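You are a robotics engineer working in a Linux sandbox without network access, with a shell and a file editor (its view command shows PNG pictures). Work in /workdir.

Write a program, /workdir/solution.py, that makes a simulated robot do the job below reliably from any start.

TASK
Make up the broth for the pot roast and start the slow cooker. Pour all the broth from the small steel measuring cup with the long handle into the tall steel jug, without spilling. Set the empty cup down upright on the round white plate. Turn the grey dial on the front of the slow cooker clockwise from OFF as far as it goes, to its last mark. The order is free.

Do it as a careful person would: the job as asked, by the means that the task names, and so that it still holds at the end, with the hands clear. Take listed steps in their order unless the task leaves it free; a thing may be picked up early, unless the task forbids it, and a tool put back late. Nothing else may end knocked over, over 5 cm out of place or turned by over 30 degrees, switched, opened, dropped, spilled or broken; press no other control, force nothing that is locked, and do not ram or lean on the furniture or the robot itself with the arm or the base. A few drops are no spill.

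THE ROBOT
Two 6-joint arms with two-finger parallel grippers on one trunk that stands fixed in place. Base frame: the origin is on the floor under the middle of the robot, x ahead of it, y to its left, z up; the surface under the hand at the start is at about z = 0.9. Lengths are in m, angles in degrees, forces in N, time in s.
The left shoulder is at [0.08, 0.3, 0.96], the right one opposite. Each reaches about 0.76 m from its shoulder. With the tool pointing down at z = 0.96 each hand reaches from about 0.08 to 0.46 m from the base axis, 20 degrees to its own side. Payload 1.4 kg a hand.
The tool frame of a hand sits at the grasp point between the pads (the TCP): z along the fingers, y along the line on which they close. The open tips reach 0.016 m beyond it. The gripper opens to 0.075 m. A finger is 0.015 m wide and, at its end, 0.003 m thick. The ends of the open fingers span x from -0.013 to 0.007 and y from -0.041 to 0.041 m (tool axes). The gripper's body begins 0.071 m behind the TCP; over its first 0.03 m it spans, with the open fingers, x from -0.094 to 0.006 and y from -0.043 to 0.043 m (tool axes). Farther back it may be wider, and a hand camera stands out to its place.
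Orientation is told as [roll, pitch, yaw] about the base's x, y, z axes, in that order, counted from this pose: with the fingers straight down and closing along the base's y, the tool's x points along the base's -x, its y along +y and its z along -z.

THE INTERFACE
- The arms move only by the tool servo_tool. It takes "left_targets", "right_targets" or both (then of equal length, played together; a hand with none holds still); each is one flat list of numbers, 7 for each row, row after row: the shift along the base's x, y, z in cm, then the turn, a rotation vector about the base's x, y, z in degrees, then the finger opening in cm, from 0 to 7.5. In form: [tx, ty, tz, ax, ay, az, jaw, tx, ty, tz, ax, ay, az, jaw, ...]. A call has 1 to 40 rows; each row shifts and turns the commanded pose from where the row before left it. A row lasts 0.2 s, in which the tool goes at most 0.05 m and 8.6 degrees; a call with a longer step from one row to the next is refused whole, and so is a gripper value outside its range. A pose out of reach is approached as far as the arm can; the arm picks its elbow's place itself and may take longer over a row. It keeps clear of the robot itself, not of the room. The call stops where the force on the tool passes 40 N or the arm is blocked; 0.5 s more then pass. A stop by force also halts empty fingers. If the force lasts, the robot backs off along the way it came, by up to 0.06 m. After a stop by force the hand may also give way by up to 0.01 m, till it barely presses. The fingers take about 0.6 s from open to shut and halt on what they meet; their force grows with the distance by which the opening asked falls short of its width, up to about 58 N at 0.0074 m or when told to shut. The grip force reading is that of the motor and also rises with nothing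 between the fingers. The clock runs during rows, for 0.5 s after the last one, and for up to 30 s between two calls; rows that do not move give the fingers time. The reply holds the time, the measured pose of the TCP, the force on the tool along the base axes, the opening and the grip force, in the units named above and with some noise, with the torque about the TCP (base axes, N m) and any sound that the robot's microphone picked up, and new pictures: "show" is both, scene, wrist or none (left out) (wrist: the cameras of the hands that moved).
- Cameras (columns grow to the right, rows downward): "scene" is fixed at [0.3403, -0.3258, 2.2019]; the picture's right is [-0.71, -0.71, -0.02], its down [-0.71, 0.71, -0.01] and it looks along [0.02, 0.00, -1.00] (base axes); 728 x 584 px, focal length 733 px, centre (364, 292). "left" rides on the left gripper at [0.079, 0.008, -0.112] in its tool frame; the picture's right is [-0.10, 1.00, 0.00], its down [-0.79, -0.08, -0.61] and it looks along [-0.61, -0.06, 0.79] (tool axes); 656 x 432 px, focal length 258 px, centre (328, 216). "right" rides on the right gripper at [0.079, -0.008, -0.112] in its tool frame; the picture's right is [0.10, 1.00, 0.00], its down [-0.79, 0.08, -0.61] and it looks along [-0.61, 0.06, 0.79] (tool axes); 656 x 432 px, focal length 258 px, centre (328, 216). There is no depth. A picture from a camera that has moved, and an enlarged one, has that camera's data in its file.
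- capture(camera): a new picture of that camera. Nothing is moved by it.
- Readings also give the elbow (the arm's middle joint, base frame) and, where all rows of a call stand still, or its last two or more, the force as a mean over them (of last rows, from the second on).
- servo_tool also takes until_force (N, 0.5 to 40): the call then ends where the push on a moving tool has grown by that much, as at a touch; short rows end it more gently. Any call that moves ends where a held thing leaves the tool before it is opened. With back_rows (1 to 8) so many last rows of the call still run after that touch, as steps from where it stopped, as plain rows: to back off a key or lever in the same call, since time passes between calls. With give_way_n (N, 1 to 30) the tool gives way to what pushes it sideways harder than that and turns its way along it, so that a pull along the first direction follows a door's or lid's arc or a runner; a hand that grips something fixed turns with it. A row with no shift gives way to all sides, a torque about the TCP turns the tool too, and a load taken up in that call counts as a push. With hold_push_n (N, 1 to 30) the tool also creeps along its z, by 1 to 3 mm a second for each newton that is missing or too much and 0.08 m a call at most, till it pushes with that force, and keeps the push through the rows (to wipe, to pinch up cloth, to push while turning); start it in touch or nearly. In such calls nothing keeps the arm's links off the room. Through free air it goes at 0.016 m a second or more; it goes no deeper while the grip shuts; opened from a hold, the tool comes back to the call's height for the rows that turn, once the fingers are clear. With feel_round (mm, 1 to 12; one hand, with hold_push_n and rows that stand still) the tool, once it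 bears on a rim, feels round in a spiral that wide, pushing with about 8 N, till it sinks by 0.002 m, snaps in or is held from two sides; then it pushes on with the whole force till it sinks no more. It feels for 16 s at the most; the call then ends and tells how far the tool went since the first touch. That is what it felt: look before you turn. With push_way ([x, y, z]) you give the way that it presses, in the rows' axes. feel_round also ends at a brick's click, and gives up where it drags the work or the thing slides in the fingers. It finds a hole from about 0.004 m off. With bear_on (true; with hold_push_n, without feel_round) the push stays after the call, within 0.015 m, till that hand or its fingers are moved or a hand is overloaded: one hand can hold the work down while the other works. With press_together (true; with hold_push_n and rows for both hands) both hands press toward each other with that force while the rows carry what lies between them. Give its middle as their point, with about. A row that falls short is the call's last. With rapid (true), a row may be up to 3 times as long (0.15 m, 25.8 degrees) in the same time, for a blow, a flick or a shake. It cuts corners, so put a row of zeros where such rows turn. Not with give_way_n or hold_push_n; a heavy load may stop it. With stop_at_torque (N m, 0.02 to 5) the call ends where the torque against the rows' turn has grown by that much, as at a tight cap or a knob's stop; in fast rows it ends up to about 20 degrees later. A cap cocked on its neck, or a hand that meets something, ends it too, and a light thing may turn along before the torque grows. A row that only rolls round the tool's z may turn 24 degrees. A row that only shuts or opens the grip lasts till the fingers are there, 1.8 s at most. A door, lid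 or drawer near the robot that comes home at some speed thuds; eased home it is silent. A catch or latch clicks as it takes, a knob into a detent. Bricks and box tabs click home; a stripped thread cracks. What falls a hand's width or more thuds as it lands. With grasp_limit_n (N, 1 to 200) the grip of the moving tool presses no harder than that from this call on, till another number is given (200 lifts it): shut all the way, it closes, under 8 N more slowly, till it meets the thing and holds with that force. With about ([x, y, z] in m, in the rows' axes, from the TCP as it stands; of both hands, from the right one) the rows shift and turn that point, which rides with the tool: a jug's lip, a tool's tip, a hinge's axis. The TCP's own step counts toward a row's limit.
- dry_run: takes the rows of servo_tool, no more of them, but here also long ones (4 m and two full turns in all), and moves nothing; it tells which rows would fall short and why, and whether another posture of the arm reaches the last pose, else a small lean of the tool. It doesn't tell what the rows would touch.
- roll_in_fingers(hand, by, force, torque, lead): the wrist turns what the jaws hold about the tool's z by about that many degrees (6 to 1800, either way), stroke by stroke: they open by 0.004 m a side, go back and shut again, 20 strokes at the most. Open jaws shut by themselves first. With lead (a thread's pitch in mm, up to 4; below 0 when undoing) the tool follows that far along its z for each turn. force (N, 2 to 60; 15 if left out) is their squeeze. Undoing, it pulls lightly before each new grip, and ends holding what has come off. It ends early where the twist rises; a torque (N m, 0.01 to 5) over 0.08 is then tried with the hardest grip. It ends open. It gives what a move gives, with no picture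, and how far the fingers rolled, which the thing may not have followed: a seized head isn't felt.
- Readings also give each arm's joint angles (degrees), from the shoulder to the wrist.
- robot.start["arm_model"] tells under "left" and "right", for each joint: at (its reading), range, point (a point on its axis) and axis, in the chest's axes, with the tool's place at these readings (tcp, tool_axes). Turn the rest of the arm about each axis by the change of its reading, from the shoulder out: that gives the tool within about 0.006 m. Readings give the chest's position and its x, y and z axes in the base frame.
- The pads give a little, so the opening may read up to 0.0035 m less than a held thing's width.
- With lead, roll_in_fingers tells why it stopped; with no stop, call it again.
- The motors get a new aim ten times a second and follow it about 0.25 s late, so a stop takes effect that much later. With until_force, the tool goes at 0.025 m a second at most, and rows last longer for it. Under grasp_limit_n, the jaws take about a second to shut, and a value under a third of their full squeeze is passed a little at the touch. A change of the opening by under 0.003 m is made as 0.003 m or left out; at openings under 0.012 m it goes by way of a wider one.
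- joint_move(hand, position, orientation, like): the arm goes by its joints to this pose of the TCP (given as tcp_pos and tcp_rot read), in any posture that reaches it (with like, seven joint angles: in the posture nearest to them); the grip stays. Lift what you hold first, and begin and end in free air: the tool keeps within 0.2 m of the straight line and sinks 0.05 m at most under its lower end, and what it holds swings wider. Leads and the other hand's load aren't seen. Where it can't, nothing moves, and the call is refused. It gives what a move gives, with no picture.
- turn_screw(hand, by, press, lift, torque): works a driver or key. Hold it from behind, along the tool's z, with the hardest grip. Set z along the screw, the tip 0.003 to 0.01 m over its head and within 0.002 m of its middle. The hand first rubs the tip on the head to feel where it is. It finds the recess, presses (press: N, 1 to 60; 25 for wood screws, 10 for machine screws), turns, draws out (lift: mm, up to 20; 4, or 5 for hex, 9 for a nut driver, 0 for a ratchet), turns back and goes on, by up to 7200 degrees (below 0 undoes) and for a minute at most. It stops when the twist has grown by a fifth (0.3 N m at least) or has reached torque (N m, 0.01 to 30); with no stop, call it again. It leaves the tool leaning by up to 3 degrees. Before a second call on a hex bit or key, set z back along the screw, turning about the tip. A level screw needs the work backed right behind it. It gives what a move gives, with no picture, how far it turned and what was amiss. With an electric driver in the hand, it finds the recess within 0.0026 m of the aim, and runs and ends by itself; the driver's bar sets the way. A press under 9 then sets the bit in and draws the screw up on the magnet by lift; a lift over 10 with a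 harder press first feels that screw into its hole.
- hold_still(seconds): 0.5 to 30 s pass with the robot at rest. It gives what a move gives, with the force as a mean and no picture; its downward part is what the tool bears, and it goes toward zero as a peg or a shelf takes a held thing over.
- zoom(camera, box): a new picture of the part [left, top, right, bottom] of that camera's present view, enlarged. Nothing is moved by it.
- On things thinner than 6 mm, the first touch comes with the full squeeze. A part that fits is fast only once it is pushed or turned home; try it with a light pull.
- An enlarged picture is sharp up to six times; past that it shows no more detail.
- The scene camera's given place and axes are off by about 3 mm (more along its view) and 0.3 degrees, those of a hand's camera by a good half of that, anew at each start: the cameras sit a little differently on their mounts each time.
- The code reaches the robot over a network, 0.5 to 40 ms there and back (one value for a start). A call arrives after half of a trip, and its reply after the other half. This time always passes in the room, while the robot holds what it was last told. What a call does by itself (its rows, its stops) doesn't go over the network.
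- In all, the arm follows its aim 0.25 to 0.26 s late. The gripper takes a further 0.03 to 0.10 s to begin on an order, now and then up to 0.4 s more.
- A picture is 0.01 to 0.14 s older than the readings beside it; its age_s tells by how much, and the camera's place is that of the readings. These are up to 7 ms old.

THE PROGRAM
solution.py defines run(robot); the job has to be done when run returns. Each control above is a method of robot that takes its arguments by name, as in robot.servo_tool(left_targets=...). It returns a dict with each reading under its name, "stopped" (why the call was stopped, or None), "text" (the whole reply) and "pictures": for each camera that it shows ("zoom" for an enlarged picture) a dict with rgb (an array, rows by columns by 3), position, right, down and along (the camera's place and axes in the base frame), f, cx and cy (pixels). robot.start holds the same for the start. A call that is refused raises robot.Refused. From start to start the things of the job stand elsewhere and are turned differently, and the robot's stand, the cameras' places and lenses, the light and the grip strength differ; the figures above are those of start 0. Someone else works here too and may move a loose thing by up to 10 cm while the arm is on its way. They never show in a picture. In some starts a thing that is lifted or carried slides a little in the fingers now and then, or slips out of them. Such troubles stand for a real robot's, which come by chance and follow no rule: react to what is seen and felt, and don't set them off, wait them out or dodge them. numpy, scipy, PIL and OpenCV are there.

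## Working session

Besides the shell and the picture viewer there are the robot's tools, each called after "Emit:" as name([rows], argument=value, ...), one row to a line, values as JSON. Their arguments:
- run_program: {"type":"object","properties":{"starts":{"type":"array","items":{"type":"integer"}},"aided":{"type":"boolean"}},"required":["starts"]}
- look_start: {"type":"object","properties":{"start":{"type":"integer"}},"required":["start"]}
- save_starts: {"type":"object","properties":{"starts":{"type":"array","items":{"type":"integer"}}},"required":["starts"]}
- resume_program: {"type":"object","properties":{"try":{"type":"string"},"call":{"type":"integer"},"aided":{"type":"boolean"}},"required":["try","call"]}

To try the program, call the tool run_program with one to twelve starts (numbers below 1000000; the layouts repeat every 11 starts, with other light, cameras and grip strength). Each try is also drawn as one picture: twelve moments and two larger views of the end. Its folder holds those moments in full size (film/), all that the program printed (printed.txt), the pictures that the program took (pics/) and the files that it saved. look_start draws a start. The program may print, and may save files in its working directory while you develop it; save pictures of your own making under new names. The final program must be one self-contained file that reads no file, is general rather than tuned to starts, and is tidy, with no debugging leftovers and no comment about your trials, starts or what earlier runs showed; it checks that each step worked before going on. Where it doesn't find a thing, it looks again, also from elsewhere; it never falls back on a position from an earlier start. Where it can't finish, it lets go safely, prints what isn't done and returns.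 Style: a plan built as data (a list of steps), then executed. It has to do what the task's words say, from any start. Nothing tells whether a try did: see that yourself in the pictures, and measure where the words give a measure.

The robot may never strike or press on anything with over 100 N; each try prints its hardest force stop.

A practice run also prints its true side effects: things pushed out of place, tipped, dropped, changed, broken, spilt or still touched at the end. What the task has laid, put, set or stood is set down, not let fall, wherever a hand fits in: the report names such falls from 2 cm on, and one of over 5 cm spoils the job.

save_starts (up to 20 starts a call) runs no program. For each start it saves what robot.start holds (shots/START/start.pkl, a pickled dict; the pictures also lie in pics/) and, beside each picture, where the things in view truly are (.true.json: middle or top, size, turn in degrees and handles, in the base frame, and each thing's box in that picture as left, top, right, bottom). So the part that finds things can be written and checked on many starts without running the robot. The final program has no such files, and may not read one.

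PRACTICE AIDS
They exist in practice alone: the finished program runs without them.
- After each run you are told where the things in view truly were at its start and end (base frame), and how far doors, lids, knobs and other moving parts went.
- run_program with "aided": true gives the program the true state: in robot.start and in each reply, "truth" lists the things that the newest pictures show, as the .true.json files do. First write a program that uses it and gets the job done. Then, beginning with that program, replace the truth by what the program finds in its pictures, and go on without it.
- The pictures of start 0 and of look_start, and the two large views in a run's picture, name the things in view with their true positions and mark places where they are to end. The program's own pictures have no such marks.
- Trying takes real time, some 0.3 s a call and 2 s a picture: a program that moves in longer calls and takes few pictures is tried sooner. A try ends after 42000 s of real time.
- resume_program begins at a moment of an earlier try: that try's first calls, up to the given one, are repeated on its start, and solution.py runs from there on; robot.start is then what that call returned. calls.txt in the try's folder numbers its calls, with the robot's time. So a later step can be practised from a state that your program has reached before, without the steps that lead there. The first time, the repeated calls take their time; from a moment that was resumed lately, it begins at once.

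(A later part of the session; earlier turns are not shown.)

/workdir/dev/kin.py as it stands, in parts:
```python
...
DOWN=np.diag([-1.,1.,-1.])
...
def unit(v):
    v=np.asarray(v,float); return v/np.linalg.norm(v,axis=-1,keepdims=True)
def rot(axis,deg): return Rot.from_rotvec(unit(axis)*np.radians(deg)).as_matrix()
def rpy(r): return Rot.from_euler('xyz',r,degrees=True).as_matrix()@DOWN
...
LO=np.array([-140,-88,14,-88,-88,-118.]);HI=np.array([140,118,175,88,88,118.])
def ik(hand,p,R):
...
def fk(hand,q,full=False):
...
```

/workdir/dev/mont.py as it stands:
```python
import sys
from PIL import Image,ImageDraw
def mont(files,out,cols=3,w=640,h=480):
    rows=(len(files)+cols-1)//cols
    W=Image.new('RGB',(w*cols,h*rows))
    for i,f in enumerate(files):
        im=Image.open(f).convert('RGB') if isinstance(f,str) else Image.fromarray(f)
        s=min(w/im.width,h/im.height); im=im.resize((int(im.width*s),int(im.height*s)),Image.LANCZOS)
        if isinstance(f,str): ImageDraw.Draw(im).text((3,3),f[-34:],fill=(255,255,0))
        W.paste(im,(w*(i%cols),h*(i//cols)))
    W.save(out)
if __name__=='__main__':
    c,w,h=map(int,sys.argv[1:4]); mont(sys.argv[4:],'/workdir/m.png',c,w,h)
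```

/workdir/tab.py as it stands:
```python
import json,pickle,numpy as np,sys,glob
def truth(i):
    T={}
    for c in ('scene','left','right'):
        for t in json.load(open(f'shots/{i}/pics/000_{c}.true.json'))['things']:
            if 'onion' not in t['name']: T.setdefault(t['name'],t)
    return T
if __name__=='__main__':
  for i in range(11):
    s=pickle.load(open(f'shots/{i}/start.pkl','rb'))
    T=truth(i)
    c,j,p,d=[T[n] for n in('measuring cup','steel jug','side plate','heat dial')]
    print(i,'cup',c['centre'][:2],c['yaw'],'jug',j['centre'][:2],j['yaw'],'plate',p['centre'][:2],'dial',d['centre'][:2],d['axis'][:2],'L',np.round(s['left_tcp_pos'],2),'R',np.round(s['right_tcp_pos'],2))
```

View /workdir/m.png

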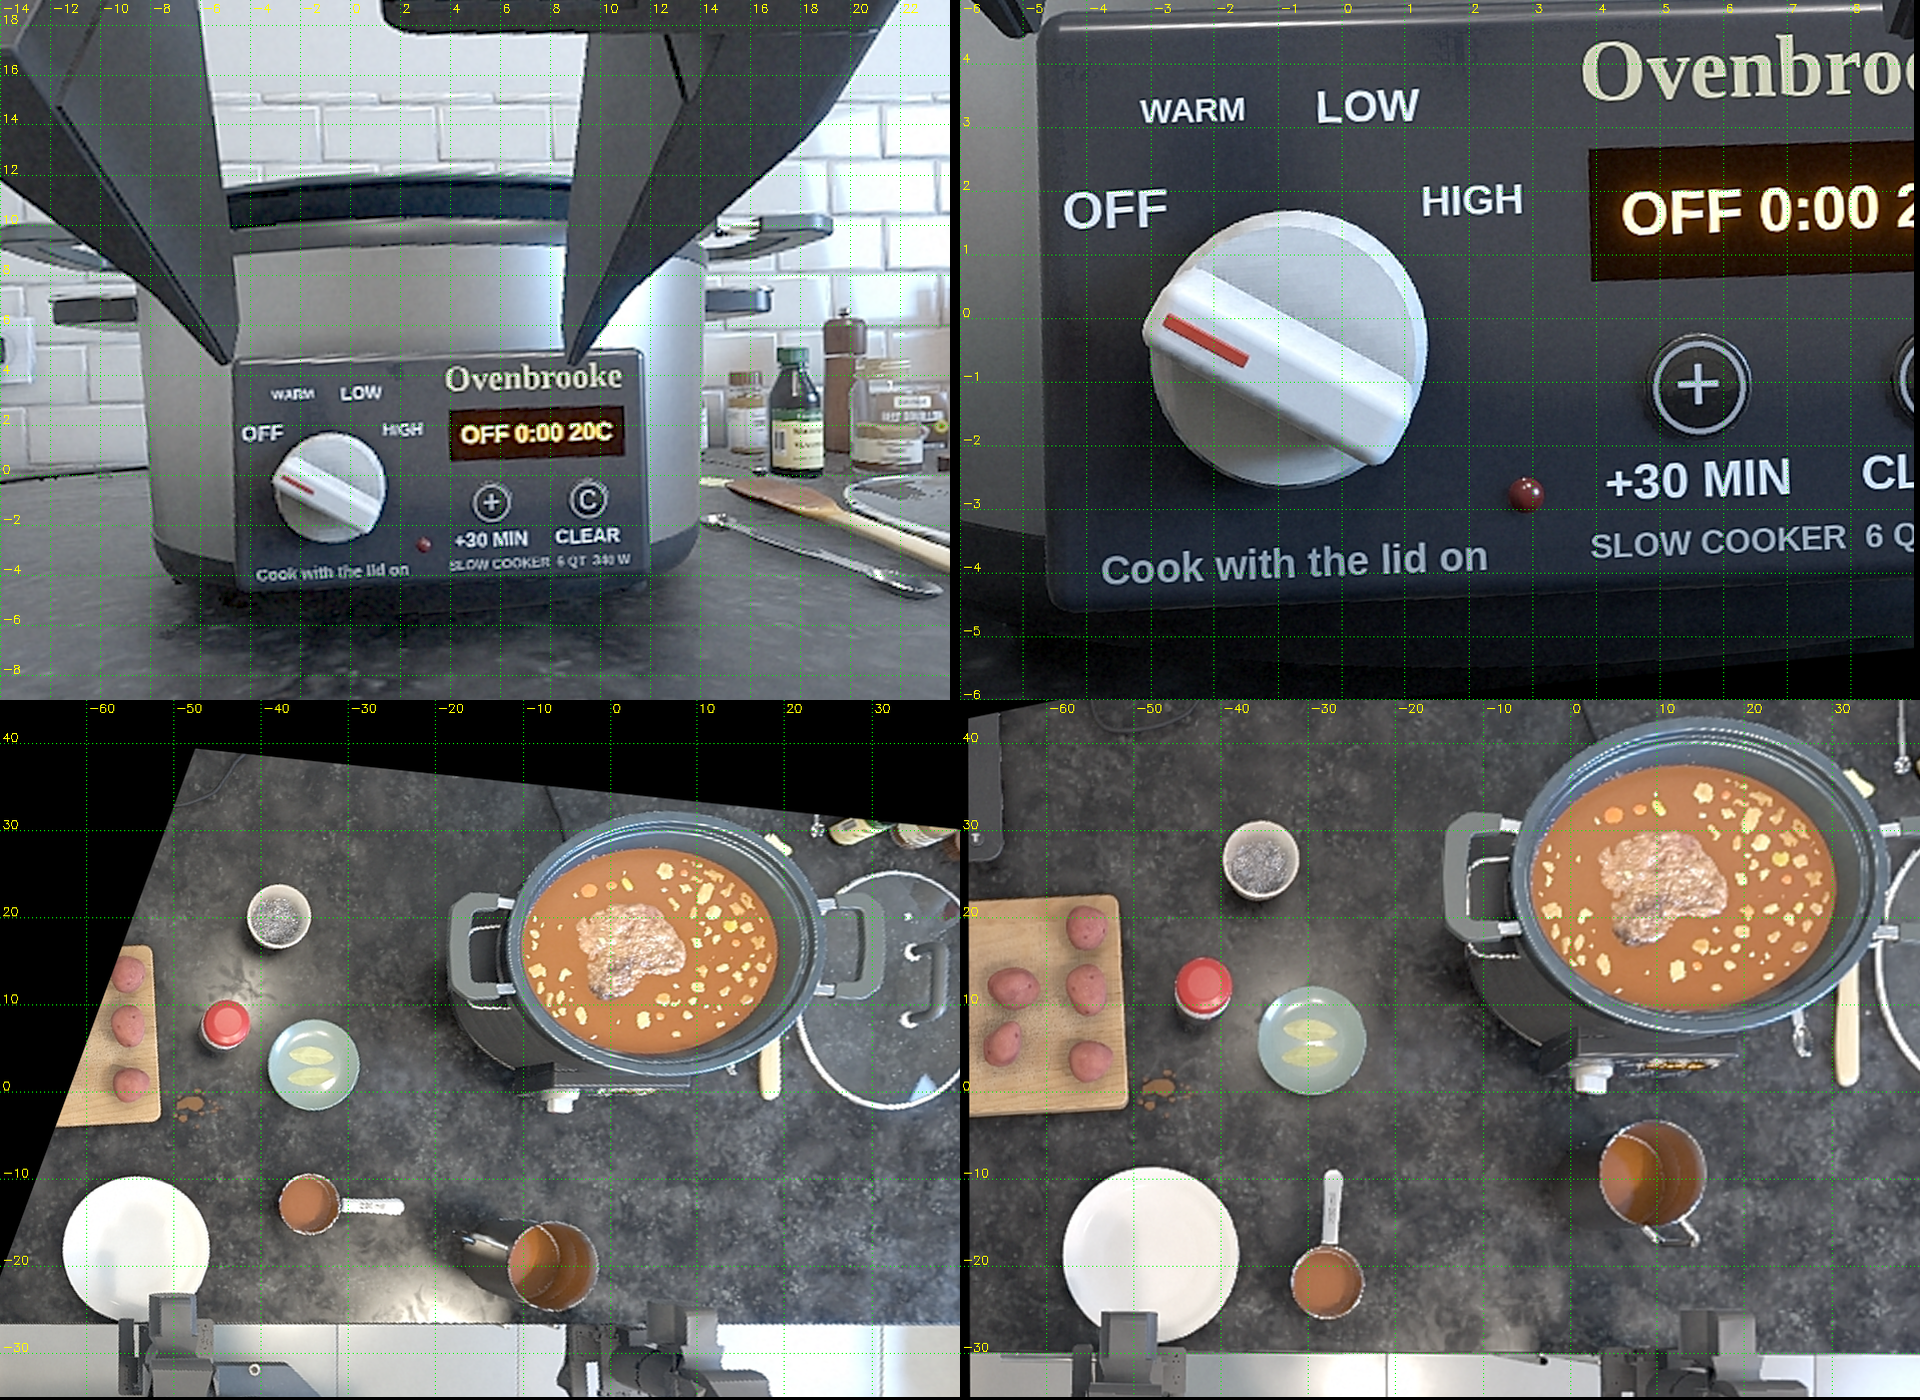

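```bash
cd /workdir; cat > dev/col.py <<'E'
import sys;sys.path.insert(0,'/workdir/dev');sys.path.insert(0,'/workdir')
from kin import *
import os;os.chdir('/workdir')
from tab import truth
def hand_spheres(gap):
    S=[]
    for z,xm in((.013,-.008),(.005,-.014),(-.005,-.021),(-.02,-.032),(-.035,-.045),(-.05,-.06),(-.065,-.082)):
        t=.003+.019*(.016-z)/.087
        for x in np.linspace(xm+t/2,.007-t/2,max(2,int((.007-xm)/.015)+1)):
            for s in(-1,1): S.append([x,s*(gap/2+t/2),z,t/2])
    hw=max(.043,gap/2+.022)
    for x in(-.081,-.056,-.031,-.006):
        for y in np.linspace(-hw+.013,hw-.013,4): S.append([x,y,-.086,.015])
    for z in(-.125,-.15,-.175,-.2): S.append([-.044,0,z,.032])
    for x in np.linspace(-.01,.075,7): S.append([x,0,-.124,.009])
    S.append([.089,0,-.124,.019])
    return np.array(S)
def body(hand,p,R,gap):
    q,slack=ik(hand,p,R)
    m=np.minimum((q-LO).min(-1),(HI-q).min(-1))
    _,_,s,el,j4,w=fk(hand,q,True)
    H=hand_spheres(gap)
    P=p[...,None,:]+np.einsum('...ij,kj->...ki',R,H[:,:3])
    A=np.stack([j4,(j4+w)/2,j4+.25*(el-j4),j4+.5*(el-j4)],-2)
    return np.concatenate([P,A],-2),np.r_[H[:,3],.045,.04,.04,.04],m,slack
def cyl(P,c,r,top):
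    a=np.hypot(P[...,0]-c[0],P[...,1]-c[1])-r; b=P[...,2]-top
    return np.hypot(np.maximum(a,0),np.maximum(b,0))+np.minimum(np.maximum(a,b),0)
def box(P,lo,hi):
    d=np.maximum(np.array(lo)-P,P-np.array(hi)); return np.linalg.norm(np.maximum(d,0),axis=-1)+np.minimum(d.max(-1),0)
def layout(i):
    T=truth(i);c,j,p,d=[T[n] for n in('measuring cup','steel jug','side plate','heat dial')]
    hd=lambda y:np.array([np.cos(np.radians(y)),np.sin(np.radians(y)),0])
    return dict(cup=np.array(c['centre'])-.043*hd(c['yaw']),hdir=hd(c['yaw']),jug=np.array(j['centre'])+.022*hd(j['yaw']),jdir=-hd(j['yaw']),plate=np.array(p['centre']),piv=np.array(d['pivot']),ax=unit(d['axis']))
def clear(L,P,r):
    F=np.stack([L['ax'],np.cross(Z,L['ax']),Z],-1)
    Q=(P-L['piv'])@F
    jug=np.minimum(cyl(P,L['jug'],.054,1.029),np.minimum(cyl(P,L['jug']+.07*L['jdir'],.012,1.02),cyl(P,L['jug']+.088*L['jdir'],.012,1.015)))
    panel=box(Q,[0,-.125,-.04],[.05,.04,.052])
    e=np.hypot((Q[...,0]-.162)/.15,(Q[...,1]+.045)/.18); a=(e-1)*.15;b=P[...,2]-1.11
    crock=np.hypot(np.maximum(a,0),np.maximum(b,0))+np.minimum(np.maximum(a,b),0)
    return (jug-r).min(-1),(np.minimum(panel,crock)-r).min(-1),(P[...,2]-.9-r).min(-1)
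E
cat > dev/s1.py <<'E'
from col import *
import itertools
phis=np.arange(-60,61,20)
for i in (0,1,2,3,4,5,6,7,8,9,10):
    L=layout(i);ax=L['ax'];F=np.stack([ax,np.cross(Z,ax),Z],-1)
    out=f'{i}: '
    for mode,rolls,gap in(('rib',(0,180),.03),('ends',(90,270),.055),('skirt',range(0,360,15),.055)):
      C=list(itertools.product(range(-60,61,5) if mode!='skirt' else range(-50,51,10),(-15,-7,0,7,15),rolls))
      R0=np.array([rot([0,1,0],-90)@DOWN@rot(Z,r)@rot([0,1,0],a)@rot([1,0,0],b) for a,b,r in C])
      R=np.array([rot(ax,f)@F@R0 for f in phis]).transpose(1,0,2,3)
      p=L['piv']-ax*(.012 if mode!='skirt' else .003)-R[...,2]*.013
      P,r,m,s=body('right',p,R,gap)
      j,c,t=clear(L,P,r)
      g=np.minimum(np.minimum(j,t),c+.008); g=np.where((m>4)&(s>.003),g,-1)
      st=[g[:,k:k+3].min(1).max() for k in(0,2,4)]
      out+=f' {mode} whole {g.min(1).max()*1000:.0f} strokes '+str([int(x*1000) for x in st])
    C=list(itertools.product(range(0,61,5),range(-60,61,5),range(-120,121,10)))
    R=np.array([F@rot(Z,az)@rot([0,1,0],-90+el)@DOWN@rot(Z,r) for el,az,r in C])[:,None]
    tips=np.array([L['piv']-ax*.013+.018*rot(ax,a)@Z for a in(-100,-60,-20,25)])
    R=np.broadcast_to(R,(len(C),4,3,3))
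    p=tips-R[...,2]*.016
    P,r,m,s=body('right',p,R,0.);j,c,t=clear(L,P,r)
    g=np.minimum(np.minimum(j,t),c+.03); g=np.where((m>4)&(s>.003),g,-1).min(1)
    k=g.argmax(); print(out,'peg',int(g[k]*1000),C[k])
E
cd dev; python3 s1.py
```

```text
0:  rib whole -19 strokes [-10, -7, -6] ends whole -1000 strokes [-3, -18, -11] skirt whole -23 strokes [-12, -12, -12] peg 10 (30, 50, 110)
1:  rib whole 13 strokes [12, 16, 16] ends whole -1000 strokes [16, 10, 8] skirt whole 7 strokes [7, 8, 8] peg 42 (30, 10, 110)
2:  rib whole -23 strokes [-23, -20, -6] ends whole -1000 strokes [-4, -15, -27] skirt whole -28 strokes [-7, -7, -7] peg 24 (35, 45, 110)
3:  rib whole -16 strokes [-7, -7, -9] ends whole -1000 strokes [-7, -3, -12] skirt whole -14 strokes [0, 0, 0] peg 34 (5, 60, -80)
4:  rib whole -22 strokes [-22, -7, 9] ends whole -1000 strokes [12, 8, -25] skirt whole -7 strokes [7, 7, 7] peg 28 (10, 30, 70)
5:  rib whole -32 strokes [-25, -11, -14] ends whole -1000 strokes [-21, -29, -29] skirt whole -37 strokes [-11, -12, -16] peg 16 (0, 60, -70)
6:  rib whole 12 strokes [12, 15, 14] ends whole -1000 strokes [14, 12, 8] skirt whole 6 strokes [7, 7, 7] peg 42 (35, 15, 120)
7:  rib whole -52 strokes [-24, -38, -46] ends whole -1000 strokes [-48, -22, -22] skirt whole -47 strokes [-32, -32, -33] peg -11 (10, -20, -120)
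8:  rib whole -24 strokes [-10, -17, -18] ends whole -1000 strokes [-18, -12, -20] skirt whole -20 strokes [-5, -6, -7] peg 17 (25, 25, 120)
9:  rib whole -50 strokes [-33, -49, -31] ends whole -1000 strokes [-32, -33, -35] skirt whole -42 strokes [-27, -26, -27] peg -7 (20, -25, -120)
10:  rib whole -38 strokes [-21, -37, -22] ends whole -1000 strokes [-23, -25, -23] skirt whole -34 strokes [-14, -16, -16] peg 2 (15, -30, 20)
```

```bash
cd /workdir; cat > dev/xlib.py <<'E'
import pickle,cv2
def toolR(tilt,az,roll=0):
    return rot(Z,az)@rot([0,1,0],-tilt)@DOWN@rot(Z,roll)
def hd(y): return np.array([np.cos(np.radians(y)),np.sin(np.radians(y)),0])
class X:
    def __init__(s,robot):
        s.r=robot; s.last=robot.start; s.jaw={'left':7.5,'right':7.5}; s.n=0; s.log=[]
    def pose(s,h): return np.array(s.last[h+'_tcp_pos']),rpy(s.last[h+'_tcp_rot'])
    def path(s,h,poses,jaw=None,v=4,w=7,hold=2,rel=False,**kw):
        p0,R0_=s.pose(h)
        if rel: p0,R0_=poses[0]; poses=poses[1:]
        if jaw is not None: s.jaw[h]=jaw
        rows=[]
        for p,R in poses:
            q,sl=ik(h,np.array(p,float),R)
            if sl<0 or (q<LO).any() or (q>HI).any(): print('  UNREACH',q.round(),round(sl,3))
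            d=(np.array(p)-p0)*100; a=Rot.from_matrix(R@R0_.T).as_rotvec(degrees=True)
            n=int(max(1,np.ceil(max(np.linalg.norm(d)/v,np.linalg.norm(a)/w))))
            rows+=[[*(d/n),*(a/n),s.jaw[h]]]*n; p0,R0_=np.array(p),R
        rows+=[[0]*6+[s.jaw[h]]]*hold
        for i in range(0,len(rows),40):
            s.last=s.r.servo_tool(**{h+'_targets':[float(x) for r in rows[i:i+40] for x in r]},show='none',**kw)
        pm,Rm=s.pose(h)
        print(h[0],'t',s.last['time'],'err',((pm-p0)*1000).round(),Rot.from_matrix(Rm@R0_.T).as_rotvec(degrees=True).round(1),'F',s.last[h+'_ft_force'],s.last[h+'_ft_torque'],'gap',s.last[h+'_finger_gap'],s.last[h+'_grasp_force'],s.last['stopped'] or '',[l for l in s.last['text'].split('\n') if 'sound' in l or 'heard' in l] or '')
        return s.last
    def go(s,h,p,R=None,**kw): return s.path(h,[(p,s.pose(h)[1] if R is None else R)],**kw)
    def grip(s,h,jaw,**kw): return s.path(h,[s.pose(h)],jaw=jaw,**kw)
    def shot(s,cam,name,box=None):
        r=s.r.capture(camera=cam) if box is None else s.r.zoom(camera=cam,box=[int(b) for b in box])
        pic=r['pictures']['zoom' if box is not None else cam]
        s.truth={t['name']:t for t in (r.get('truth') or [])}
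        cv2.imwrite(name+'.png',pic['rgb'][...,::-1])
        pickle.dump(dict(pic=pic,last={k:v for k,v in s.last.items() if k!='pictures'},truth=r.get('truth')),open(name+'.pkl','wb'))
        return pic
    def look(s,cam,name,P,size):
        pic=s.r.start['pictures']['scene'] if cam=='scene' else s.shot(cam,name+'_full'); u,v,d=project(pic,P); h=pic['f']*size/d/2
        H,W=pic['rgb'].shape[:2]
        return s.shot(cam,name,[max(0,u-h*1.3),max(0,v-h),min(W,u+h*1.3),min(H,v+h)])
    def tr(s,n):
        t=s.truth.get(n,{}); print('   TRUE',n,{k:t.get(k) for k in t if k not in('name','box','size','moves','shut_open','axis','pivot')})
def project(pic,P):
    d=np.asarray(P)-pic['position']; z=d@pic['along']
    return pic['cx']+pic['f']*(d@pic['right'])/z,pic['cy']+pic['f']*(d@pic['down'])/z,z
E
cat > dev/e2.py <<'E'
def run(robot):
    x=X(robot); h='left'
    cup=np.array([.514,.0755,.95]); jug=np.array([.552,-.177,1.028]); plate=np.array([.46,.28,.9])
    for k in('right','left'): x.go(k,x.pose(k)[0]+[0,0,.14])
    x.go('right',[.2,-.5,1.1],toolR(30,-50))
    R=toolR(50,-6); p=cup+.082*hd(174)-[0,0,.007]
    x.go(h,p+[0,0,.09],R,jaw=5.5); x.shot(h,'a')
    x.go(h,p,R,v=2);x.go(h,p,R,v=2); x.shot(h,'b');x.look('scene','bs',cup,.25)
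    x.grip(h,0); x.shot(h,'c'); x.look('scene','cs',cup,.25); x.tr('measuring cup')
    p,R=x.pose(h); c=R.T@(cup-p); G=R.T
    x.go(h,p+[0,0,.03],R,v=1); x.look('scene','ds',cup,.25); x.tr('measuring cup');print(x.pose(h)[0]+x.pose(h)[1]@c)
    x.go(h,p+[0,0,.15],R,v=1.5); x.shot(h,'d'); x.tr('measuring cup');print(x.pose(h)[0]+x.pose(h)[1]@c)
    yaw=-38; side=hd(yaw-90)
    def pose(t):
        C=rot(hd(yaw),t)@rot(Z,yaw+6); Rt=C@R
        lip=jug-.015*side+Z*(.022+.052*max(0,np.cos(np.radians(t))))
        ctr=lip-rot(hd(yaw),t)@side*.039
        return ctr-Rt@c,Rt
    x.go(h,*pose(0),v=2,w=3); x.look('scene','e0',jug,.25); x.tr('measuring cup');print(x.pose(h)[0]+x.pose(h)[1]@c)
    for a in (0,30,60,90):
        x.path(h,[pose(t) for t in np.arange(a,a+30.1,2)],rel=True,hold=0); x.look('scene',f'e{a+30}',jug,.25); x.tr('measuring cup');x.shot(h,f'f{a+30}')
    print(x.last['text'])
    x.path(h,[pose(t) for t in np.arange(120,-1,-6)],rel=True); x.look('scene','g',jug,.25);x.tr('measuring cup');x.shot(h,'gh')
    R2=rot(Z,3)@R; q=plate+[0,0,.056]-R2@c
    x.go(h,q+[0,0,.1],R2,v=3);x.go(h,q+[0,0,.02],R2,v=2);x.look('scene','i',plate,.3);x.tr('measuring cup');print(x.pose(h)[0]+x.pose(h)[1]@c)
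    for k in range(7):
        p,Rr=x.pose(h); x.path(h,[(p,Rr),(p-[0,0,.005],Rr)],rel=True,hold=3);x.shot(h,f'j{k}');x.tr('measuring cup');print(x.pose(h)[0]+x.pose(h)[1]@c,x.last.get('left_mean force'))
    x.grip(h,5);x.go(h,x.pose(h)[0]+[0,0,.1]);x.look('scene','k',plate,.3);x.tr('measuring cup');x.tr('steel jug')
E
cat dev/kin.py dev/xlib.py dev/e2.py > solution.py
```

```text
(no output)
```

Emit:
run_program(starts=[2], aided=true)

```text
start 2: the program ran to its end; ended at 56 s after 53 calls; force stops 0; side effects: none; picture: runs/003_start2/film.png
truly, at the start (base frame, m): measuring cup middle [0.471, 0.08, 0.926], turned 174.0 degrees; steel jug middle [0.54, -0.195, 0.964], turned 56.0 degrees; side plate middle [0.46, 0.28, 0.91], turned -90.0 degrees; heat dial middle [0.686, -0.205, 0.972], turned to -60.0 degrees (shut -60.0, open 60.0); top drawer unit drawer middle [0.612, 0.362, 0.779], slid to 0.0 (shut 0.0, open 0.475); bay leaf middle [0.665, 0.135, 0.905], turned -86.0 degrees; herb dish middle [0.68, 0.135, 0.909], turned -90.0 degrees; right pantry cupboard door middle [0.414, -0.399, 0.511], turned to 0.0 degrees (shut 0.0, open 108.0); bay leaf middle [0.694, 0.135, 0.905], turned -95.0 degrees; second drawer unit drawer middle [0.612, 0.362, 0.635], slid to 0.0 (shut 0.0, open 0.475); kitchen timer middle [0.73, 0.26, 0.917], turned -78.0 degrees; dial middle [0.73, 0.26, 0.948], turned to 0.0 degrees (shut 0.0, open 355.0); left pantry cupboard door middle [0.414, -0.101, 0.511], turned to 0.0 degrees (shut 0.0, open 108.0)
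truly, at the end (base frame, m): measuring cup middle [0.419, 0.282, 0.932], turned 177.0 degrees; steel jug middle [0.54, -0.195, 0.964], turned 56.0 degrees; side plate middle [0.46, 0.28, 0.91], turned -90.0 degrees; heat dial middle [0.686, -0.205, 0.972], turned to -60.0 degrees (shut -60.0, open 60.0); red potato middle [0.653, 0.385, 0.939], turned -45.0 degrees; bay leaf middle [0.665, 0.135, 0.905], turned -86.0 degrees; top drawer unit drawer middle [0.612, 0.362, 0.779], slid to 0.0 (shut 0.0, open 0.475); herb dish middle [0.68, 0.135, 0.909], turned -90.0 degrees; dial middle [0.73, 0.26, 0.948], turned to 0.0 degrees (shut 0.0, open 355.0); red potato middle [0.668, 0.482, 0.939], turned -61.0 degrees; kitchen timer middle [0.73, 0.26, 0.917], turned -78.0 degrees; bay leaf middle [0.694, 0.135, 0.905], turned -95.0 degrees; red potato middle [0.728, 0.39, 0.941], turned 16.0 degrees; red potato middle [0.731, 0.471, 0.936], turned -72.0 degrees; wooden board middle [0.715, 0.515, 0.911], turned -87.0 degrees; red potato middle [0.798, 0.39, 0.94], turned -11.0 degrees
truly, parts that move: heat dial turns from -60 (shut) to 60 (open) degrees: -60 at the start, -60 to -60 on the way, -60 at the end; top drawer unit drawer slides from 0 (shut) to 475 (open) mm: 0 at the start, 0 to 0 on the way, 0 at the end; right pantry cupboard door turns from 0 (shut) to 108 (open) degrees: 0 at the start, 0 to 0 on the way, 0 at the end; second drawer unit drawer slides from 0 (shut) to 475 (open) mm: 0 at the start, 0 to 0 on the way, 0 at the end; dial turns from 0 (shut) to 355 (open) degrees: 0 at the start, 0 to 0 on the way, 0 at the end; left pantry cupboard door turns from 0 (shut) to 108 (open) degrees: 0 at the start, 0 to 0 on the way, 0 at the end; timer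 key slides from 0 (shut) to 2 (open) mm: -0 at the start, -0 to -0 on the way, -0 at the end; clear key slides from 0 (shut) to 2 (open) mm: -0 at the start, -0 to -0 on the way, -0 at the end
 gap 0.0173 52.1  
   TRUE measuring cup {'centre': [0.409, 0.283, 0.946], 'yaw': 178.0, 'tilt': 4, 'foot_top_z': [0.914, 0.978], 'handles': [[0.362, 0.285, 0.973]]}
[0.4541839  0.28015194 0.97053102] [0.56, 1.02, 1.46]
l t 46.3 err [ 1. -0.  1.] [-0.  -0.3 -0. ] F [-0.2, -0.4, 1.6] [0.03, 0.11, 0.02] gap 0.0173 52.0  
   TRUE measuring cup {'centre': [0.41, 0.283, 0.943], 'yaw': 178.0, 'tilt': 4, 'foot_top_z': [0.911, 0.975], 'handles': [[0.363, 0.285, 0.97]]}
[0.45532615 0.27995537 0.96706491] [0.5, 0.26, 1.37]
l t 47.7 err [ 1. -0. -1.] [0.  0.1 0. ] F [-0.5, 0.0, 1.9] [-0.01, 0.14, 0.02] gap 0.0173 51.7  
   TRUE measuring cup {'centre': [0.411, 0.282, 0.937], 'yaw': 178.0, 'tilt': 4, 'foot_top_z': [0.905, 0.969], 'handles': [[0.364, 0.285, 0.964]]}
[0.45604565 0.27975421 0.96122031] [0.24, 0.24, 1.7]
l t 49.0 err [2. 0. 3.] [ 0.  -0.8  0.1] F [-0.2, 0.2, 1.6] [0.0, 0.09, 0.05] gap 0.0173 51.9  
   TRUE measuring cup {'centre': [0.413, 0.282, 0.936], 'yaw': 178.0, 'tilt': 3, 'foot_top_z': [0.905, 0.966], 'handles': [[0.366, 0.285, 0.962]]}
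[0.45818751 0.27996057 0.9602768 ] [-0.91, -0.02, 1.92]
l t 50.4 err [ 2. -0.  3.] [-0.  -0.6 -0.1] F [-0.3, 1.0, 2.3] [0.0, 0.03, 0.06] gap 0.017 51.8  
   TRUE measuring cup {'centre': [0.413, 0.282, 0.934], 'yaw': 178.0, 'tilt': 2, 'foot_top_z': [0.905, 0.963], 'handles': [[0.365, 0.285, 0.96]]}
[0.45974714 0.27942456 0.95874207] [-0.31, 0.96, 2.5]
l t 51.8 err [ 3. -0.  3.] [-0.  -0.8 -0.1] F [-0.6, 0.4, 3.3] [0.03, 0.05, -0.01] gap 0.017 51.6  
   TRUE measuring cup {'centre': [0.415, 0.282, 0.933], 'yaw': 178.0, 'tilt': 1, 'foot_top_z': [0.906, 0.961], 'handles': [[0.367, 0.285, 0.958]]}
[0.46204822 0.27919269 0.95799352] [-0.71, 0.64, 3.36]
l t 53.1 err [3. 0. 4.] [ 0.1 -0.8  0.1] F [-0.6, 0.3, 3.7] [0.06, 0.03, 0.07] gap 0.017 51.7  
   TRUE measuring cup {'centre': [0.419, 0.282, 0.933], 'yaw': 178.0, 'tilt': 1, 'foot_top_z': [0.906, 0.96], 'handles': [[0.37, 0.285, 0.957]]}
[0.46504345 0.27945585 0.9579438 ] [-0.85, 0.27, 3.54]
l t 54.5 err [-1.  0. -2.] [-0.1  0.2 -0.3] F [-0.3, -0.9, 1.9] [0.01, -0.08, 0.03] gap 0.05 0.0  
l t 56.0 err [ -5.  -1. -13.] [ 0.1  1.9 -0.2] F [1.1, 0.7, -1.7] [0.03, -0.08, -0.04] gap 0.05 0.0  
   TRUE measuring cup {'centre': [0.419, 0.282, 0.932], 'yaw': 177.0, 'tilt': 0, 'foot_top_z': [0.906, 0.958], 'handles': [[0.37, 0.284, 0.956]]}
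   TRUE steel jug {'centre': [0.54, -0.195, 0.964], 'yaw': 56.0, 'tilt': 0, 'foot_top_z': [0.9, 1.028], 'handles': [[0.502, -0.253, 0.976]]}
```

```bash
cd /workdir/runs/003_start2; sed -n 4,44p printed.txt | cut -c1-170 | grep -v '^[a-z]*_\|^chest'; python3 ../../dev/mont.py 4 480 360 a.png b.png c.png d.png cs.png e0.png e30.png e60.png e90.png e120.png g.png k.png f30.png f60.png f90.png gh.png
```

```text
l t 8.7 err [-1.  1.  5.] [-0.4  0.  -0. ] F [-0.1, 0.8, 2.2] [0.0, 0.07, 0.0] gap 0.055 0.1  
l t 10.7 err [ 2. -2.  2.] [-0.  -0.3  0.2] F [-0.2, -0.4, 1.1] [-0.01, 0.04, 0.0] gap 0.055 0.1  
l t 11.8 err [-1.  0. -5.] [ 0.2  0.3 -0. ] F [1.2, -1.5, 1.6] [0.0, 0.06, 0.03] gap 0.055 0.2  
l t 13.4 err [-0.  0.  0.] [ 0.3  0.1 -0.2] F [0.3, 0.3, 0.3] [0.05, 0.08, -0.01] gap 0.0175 52.0  
   TRUE measuring cup {'centre': [0.471, 0.08, 0.926], 'yaw': 175.0, 'tilt': 0, 'foot_top_z': [0.9, 0.952], 'handles': [[0.422, 0.084, 0.95]]}
l t 15.2 err [ -8.   6. -20.] [ 2.2  2.9 -0.1] F [0.3, -0.5, -4.2] [0.01, 0.06, 0.07] gap 0.0175 52.2  
   TRUE measuring cup {'centre': [0.462, 0.085, 0.933], 'yaw': 175.0, 'tilt': 4, 'foot_top_z': [0.901, 0.964], 'handles': [[0.415, 0.089, 0.959]]}
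[0.50667203 0.08074982 0.95552429]
l t 18.2 err [ 1. -2.  6.] [-0.8 -0.4 -0.3] F [-2.5, 3.0, -5.9] [0.0, 0.07, -0.04] gap 0.0175 52.2  
   TRUE measuring cup {'centre': [0.471, 0.076, 1.082], 'yaw': 175.0, 'tilt': 1, 'foot_top_z': [1.055, 1.109], 'handles': [[0.423, 0.08, 1.106]]}
[0.51485828 0.07307104 1.10711907]
  UNREACH [-40.  53.  14.  64.   2.  -1.] -0.015
l t 20.8 err [-9. 22.  1.] [-0.9  0.6  4.7] F [0.6, -1.1, -0.7] [0.08, 0.18, 0.03] gap 0.0175 52.1  
   TRUE measuring cup {'centre': [0.545, -0.087, 1.085], 'yaw': 148.0, 'tilt': 1, 'foot_top_z': [1.058, 1.112], 'handles': [[0.504, -0.061, 1.108]]}
[ 0.57997916 -0.10676115  1.10330115]
  UNREACH [-41.  53.  14.  64.   3.   0.] -0.016
  UNREACH [-41.  53.  14.  64.   5.   1.] -0.017
  UNREACH [-42.  53.  14.  64.   7.   3.] -0.018
  UNREACH [-42.  53.  14.  64.   9.   4.] -0.018
  UNREACH [-43.  53.  14.  64.  10.   5.] -0.019
  UNREACH [-43.  53.  14.  64.  12.   6.] -0.019
  UNREACH [-44.  53.  14.  64.  14.   7.] -0.019
  UNREACH [-44.  53.  14.  64.  15.   9.] -0.019
  UNREACH [-45.  53.  14.  63.  17.  10.] -0.019
  UNREACH [-46.  53.  14.  63.  19.  11.] -0.019
  UNREACH [-46.  53.  14.  63.  20.  12.] -0.019
  UNREACH [-47.  53.  14.  63.  22.  14.] -0.018
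  UNREACH [-47.  54.  14.  62.  24.  15.] -0.018
  UNREACH [-48.  54.  14.  62.  25.  16.] -0.017
  UNREACH [-48.  54.  14.  61.  27.  17.] -0.016
l t 24.4 err [ -7.  19. -14.] [-0.5  1.1  1.6] F [6.8, -5.8, 0.2] [0.09, 0.27, -0.06] gap 0.0175 51.8  
   TRUE measuring cup {'centre': [0.55, -0.087, 1.084], 'yaw': 145.0, 'tilt': 29, 'foot_top_z': [1.041, 1.126], 'handles': [[0.503, -0.069, 1.104]]}
  UNREACH [-49.  54.  14.  61.  29.  19.] -0.015
  UNREACH [-49.  55.  14.  60.  30.  20.] -0.014
  UNREACH [-50.  55.  14.  59.  32.  22.] -0.013
  UNREACH [-50.  55.  14.  59.  33.  23.] -0.012
  UNREACH [-51.  55.  14.  58.  35.  25.] -0.011
  UNREACH [-51.  56.  14.  57.  37.  26.] -0.009
  UNREACH [-52.  56.  14.  56.  38.  28.] -0.007
  UNREACH [-52.  57.  14.  55.  40.  30.] -0.005
  UNREACH [-52.  57.  14.  54.  41.  31.] -0.003
```

View /workdir/m.png

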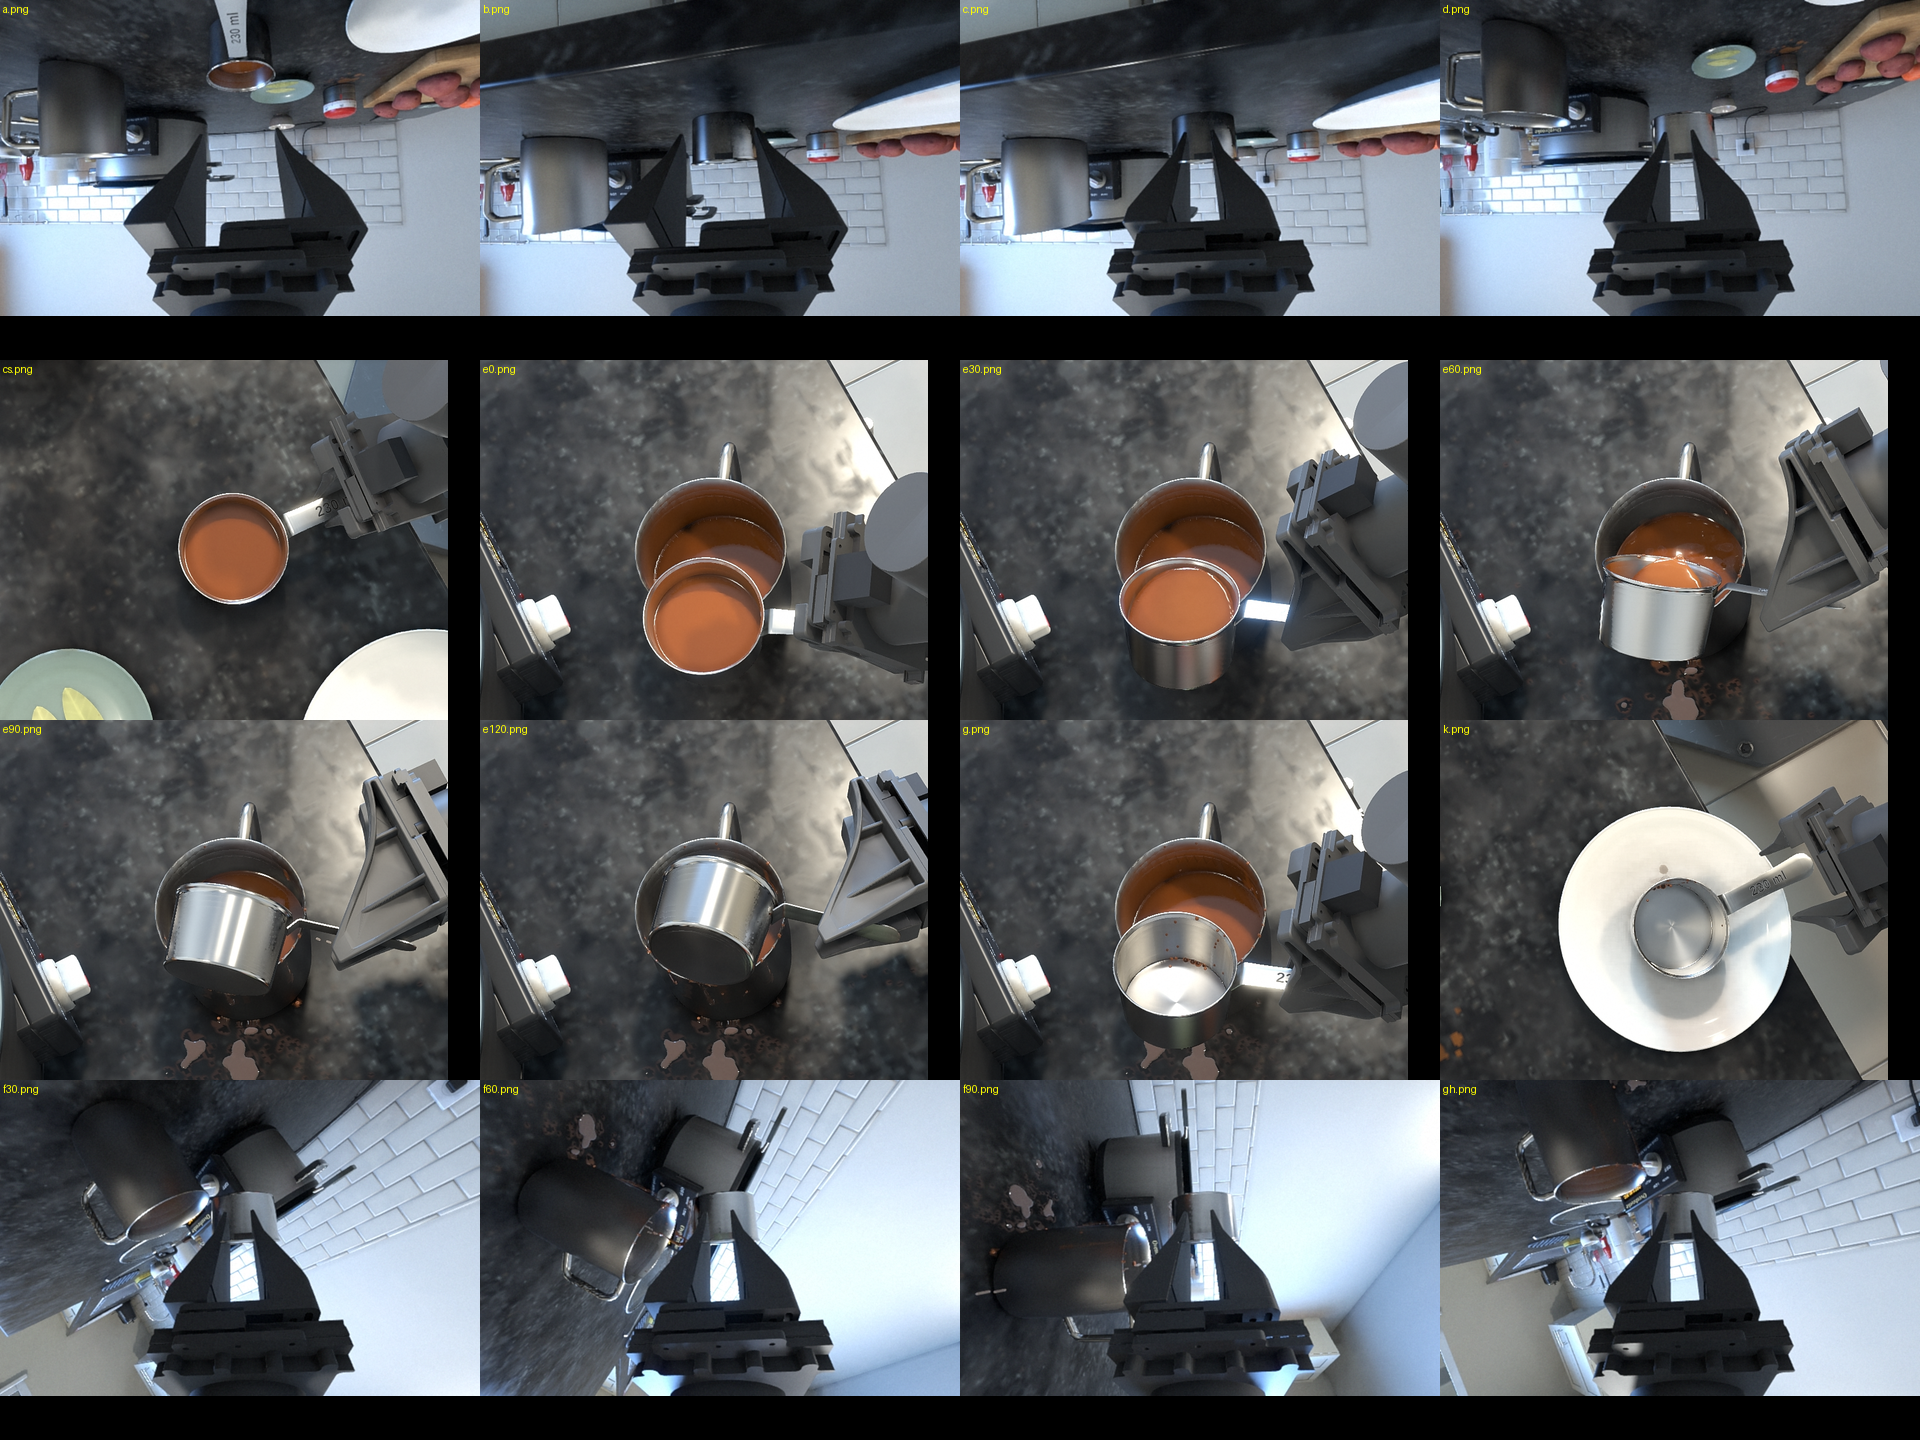

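```bash
cd /workdir; sed -i "s/if sl<0 or (q<LO).any() or (q>HI).any(): print('  UNREACH',q.round(),round(sl,3))/if (sl<0 or (q<LO).any() or (q>HI).any()) and not rows: print('  UNREACH',q.round(),round(sl,3))/" dev/xlib.py; cat > dev/e3.py <<'E'
def run(robot):
    x=X(robot); h='right'
    jug=np.array([.552,-.177,1.028]); piv=np.array([.694,-.205,.972])
    for k in('right','left'): x.go(k,x.pose(k)[0]+[0,0,.14])
    x.go('left',[.2,.5,1.1],toolR(30,50))
    R=toolR(45,20); p=jug+.052*hd(110)-[0,0,.012]
    x.go(h,[.33,-.28,1.12],toolR(35,10))
    x.go(h,p+[0,0,.08],R,jaw=4.5); x.shot(h,'a')
    x.go(h,p,R,v=2); x.shot(h,'b')
    x.grip(h,0); x.shot(h,'c'); x.look('scene','cs',jug,.25); x.tr('steel jug')
    for k in range(6):
        p,R=x.pose(h); x.path(h,[(p,R),(p+[0,0,.015],R)],rel=True,v=.5,hold=3); x.shot(h,f'd{k}'); x.tr('steel jug'); print(x.pose(h)[0],x.last['right_mean force'])
    x.look('scene','ds',jug,.25)
    p,R=x.pose(h); x.path(h,[(p,R),(p+[-.02,-.22,0],R)],rel=True,v=1,hold=3);x.shot(h,'e'); x.tr('steel jug')
    for k in range(6):
        p,R=x.pose(h); x.path(h,[(p,R),(p-[0,0,.015],R)],rel=True,v=.5,hold=3); x.shot(h,f'f{k}'); x.tr('steel jug'); print(x.pose(h)[0],x.last['right_mean force'])
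    x.grip(h,4.5); x.go(h,x.pose(h)[0]+[0,0,.09]); x.look('scene','g',jug+[0,-.12,0],.45); x.tr('steel jug')
    ax=np.array([1.,0,0])
    def at(phi,back=0):
        R=toolR(70,5,phi); return piv-ax*.013-R[:,2]*(.016+back),R
    x.go(h,[.5,-.24,1.12],toolR(70,5,0))
    x.go(h,*at(-60,.06),jaw=3.5);x.go(h,*at(-60,.06)); x.look(h,'h',piv,.15)
    x.go(h,*at(-60,0),v=1); x.look(h,'i',piv,.1); x.look('scene','is',piv,.15)
    x.grip(h,0,grasp_limit_n=20); x.look(h,'j',piv,.1); x.tr('heat dial')
    for a in range(-60,80,20):
        x.path(h,[at(t) for t in np.arange(a,a+20.1,4)],rel=True,hold=2); x.look(h,f'k{a}',piv,.1); x.tr('heat dial')
    x.grip(h,3.5); p,R=x.pose(h); x.go(h,p-.07*R[:,2]); x.look(h,'l',piv+[0,-.03,0],.15);x.tr('heat dial')
E
cat dev/kin.py dev/xlib.py dev/e3.py > solution.py
```

```text
(no output)
```

Emit:
run_program(starts=[2], aided=true)

```text
start 2: the program ran to its end; ended at 72 s after 78 calls; force stops 0; side effects: broth jug was pushed out of place; picture: runs/004_start2/film.png
truly, at the start (base frame, m): measuring cup middle [0.471, 0.08, 0.926], turned 174.0 degrees; steel jug middle [0.54, -0.195, 0.964], turned 56.0 degrees; side plate middle [0.46, 0.28, 0.91], turned -90.0 degrees; heat dial middle [0.686, -0.205, 0.972], turned to -60.0 degrees (shut -60.0, open 60.0); top drawer unit drawer middle [0.612, 0.362, 0.779], slid to 0.0 (shut 0.0, open 0.475); bay leaf middle [0.665, 0.135, 0.905], turned -86.0 degrees; herb dish middle [0.68, 0.135, 0.909], turned -90.0 degrees; right pantry cupboard door middle [0.414, -0.399, 0.511], turned to 0.0 degrees (shut 0.0, open 108.0); bay leaf middle [0.694, 0.135, 0.905], turned -95.0 degrees; second drawer unit drawer middle [0.612, 0.362, 0.635], slid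 to 0.0 (shut 0.0, open 0.475); kitchen timer middle [0.73, 0.26, 0.917], turned -78.0 degrees; dial middle [0.73, 0.26, 0.948], turned to 0.0 degrees (shut 0.0, open 355.0); left pantry cupboard door middle [0.414, -0.101, 0.511], turned to 0.0 degrees (shut 0.0, open 108.0)
truly, at the end (base frame, m): measuring cup middle [0.471, 0.08, 0.926], turned 174.0 degrees; steel jug middle [0.517, -0.413, 0.964], turned 61.0 degrees; side plate middle [0.46, 0.28, 0.91], turned -90.0 degrees; heat dial middle [0.686, -0.205, 0.972], turned to -60.0 degrees (shut -60.0, open 60.0); timer key middle [0.695, -0.269, 0.963], slid to -0.0 (shut 0.0, open 0.002); onion piece middle [0.769, -0.246, 1.066], turned -6.0 degrees; onion piece middle [0.774, -0.173, 1.065], turned -162.0 degrees; onion piece middle [0.794, -0.268, 1.066], turned -128.0 degrees; onion piece middle [0.797, -0.148, 1.065], turned -1.0 degrees; onion piece middle [0.795, -0.136, 1.065], turned -9.0 degrees; onion piece middle [0.807, -0.126, 1.066], turned -21.0 degrees; onion piece middle [0.808, -0.31, 1.065], turned -114.0 degrees; onion piece middle [0.823, -0.153, 1.067], turned -43.0 degrees; onion piece middle [0.804, -0.34, 1.065], turned -56.0 degrees; slow cooker middle [0.844, -0.25, 0.991], turned -90.0 degrees; onion piece middle [0.828, -0.121, 1.066], turned -82.0 degrees
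truly, parts that move: heat dial turns from -60 (shut) to 60 (open) degrees: -60 at the start, -60 to -59.9 on the way, -60 at the end; top drawer unit drawer slides from 0 (shut) to 475 (open) mm: 0 at the start, 0 to 0 on the way, 0 at the end; right pantry cupboard door turns from 0 (shut) to 108 (open) degrees: 0 at the start, 0 to 0 on the way, 0 at the end; second drawer unit drawer slides from 0 (shut) to 475 (open) mm: 0 at the start, 0 to 0 on the way, 0 at the end; dial turns from 0 (shut) to 355 (open) degrees: 0 at the start, 0 to 0 on the way, 0 at the end; left pantry cupboard door turns from 0 (shut) to 108 (open) degrees: 0 at the start, 0 to 0 on the way, 0 at the end; timer key slides from 0 (shut) to 2 (open) mm: -0 at the start, -0 to -0 on the way, -0 at the end; clear key slides from 0 (shut) to 2 (open) mm: -0 at the start, -0 to -0 on the way, -0 at the end
4.5, 1.4, -2.8] [0.0, -0.03, -0.03] gap 0.045 0.0  
   TRUE steel jug {'centre': [0.517, -0.413, 0.964], 'yaw': 61.0, 'tilt': 0, 'foot_top_z': [0.9, 1.028], 'handles': [[0.483, -0.474, 0.976]]}
r t 46.4 err [ 3. -2. -3.] [-0.2  1.   0. ] F [4.1, -0.7, 2.2] [-0.05, 0.07, 0.03] gap 0.045 0.1  
r t 49.2 err [-4.  0. -2.] [0.3 0.4 0.3] F [-4.1, -1.7, -0.6] [-0.02, 0.1, 0.02] gap 0.035 0.1  
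r t 50.3 err [0. 1. 2.] [ 0.3 -0.2 -0.2] F [-3.8, -1.3, -0.2] [0.03, 0.03, 0.0] gap 0.035 0.0  
r t 52.7 err [2. 2. 6.] [ 0.4 -1.2 -0. ] F [-5.0, -1.0, 0.2] [0.09, -0.07, -0.05] gap 0.035 0.0  
r t 55.5 err [-4. -0. -9.] [-0.8  2.5  0.3] F [-4.9, -0.5, 0.6] [0.06, 0.14, 0.06] gap 0.0 0.1  
   TRUE heat dial {'centre': [0.686, -0.205, 0.972], 'handles': [[0.678, -0.205, 0.972]], 'now': -59.9}
r t 57.5 err [ 1.  1. -2.] [-0.8 -0.3  0.1] F [-3.4, -1.6, -0.4] [-0.03, -0.08, 0.0] gap 0.0 0.0  
   TRUE heat dial {'centre': [0.686, -0.205, 0.972], 'handles': [[0.678, -0.205, 0.972]], 'now': -59.9}
r t 59.5 err [ 3.  0. -1.] [-1.1 -0.9 -0.1] F [-0.8, 0.0, -1.1] [-0.01, -0.09, -0.05] gap 0.0 0.1  
   TRUE heat dial {'centre': [0.686, -0.205, 0.972], 'handles': [[0.678, -0.205, 0.972]], 'now': -59.9}
r t 61.5 err [ 5. -1. -0.] [-1.3 -1.  -0.4] F [2.1, 0.6, -0.1] [-0.03, -0.11, -0.05] gap 0.0 0.1  
   TRUE heat dial {'centre': [0.686, -0.205, 0.972], 'handles': [[0.678, -0.205, 0.972]], 'now': -60.0}
r t 63.5 err [ 6. -0.  1.] [-1.1 -0.9 -0.5] F [4.8, 0.6, 0.7] [-0.07, -0.02, -0.06] gap 0.0 0.1  
   TRUE heat dial {'centre': [0.686, -0.205, 0.972], 'handles': [[0.678, -0.205, 0.972]], 'now': -60.0}
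r t 65.5 err [5. 0. 2.] [-1.  -0.8 -0.4] F [5.4, 1.2, 1.0] [0.0, 0.0, -0.02] gap 0.0 0.0  
   TRUE heat dial {'centre': [0.686, -0.205, 0.972], 'handles': [[0.678, -0.205, 0.972]], 'now': -60.0}
r t 67.5 err [ 6. -0.  3.] [-1.3 -0.4 -0.4] F [4.3, 0.5, -0.4] [-0.06, 0.04, -0.03] gap 0.0 0.1  
   TRUE heat dial {'centre': [0.686, -0.205, 0.972], 'handles': [[0.678, -0.205, 0.972]], 'now': -60.0}
r t 69.5 err [ 4. -1.  3.] [-1.  -0.4 -0.5] F [3.1, -0.4, -0.2] [0.0, 0.04, -0.01] gap 0.0 0.0  
   TRUE heat dial {'centre': [0.686, -0.205, 0.972], 'handles': [[0.678, -0.205, 0.972]], 'now': -60.0}
r t 70.9 err [ 4.  1. 13.] [ 0.7 -2.9  0.2] F [0.6, 0.6, 0.4] [-0.04, -0.16, -0.05] gap 0.035 0.1  
r t 72.2 err [ -2.   0. -13.] [-0.2  2.4 -0. ] F [4.2, 0.3, -0.6] [0.04, -0.11, 0.0] gap 0.035 0.1  
   TRUE heat dial {'centre': [0.686, -0.205, 0.972], 'handles': [[0.678, -0.205, 0.972]], 'now': -60.0}
```

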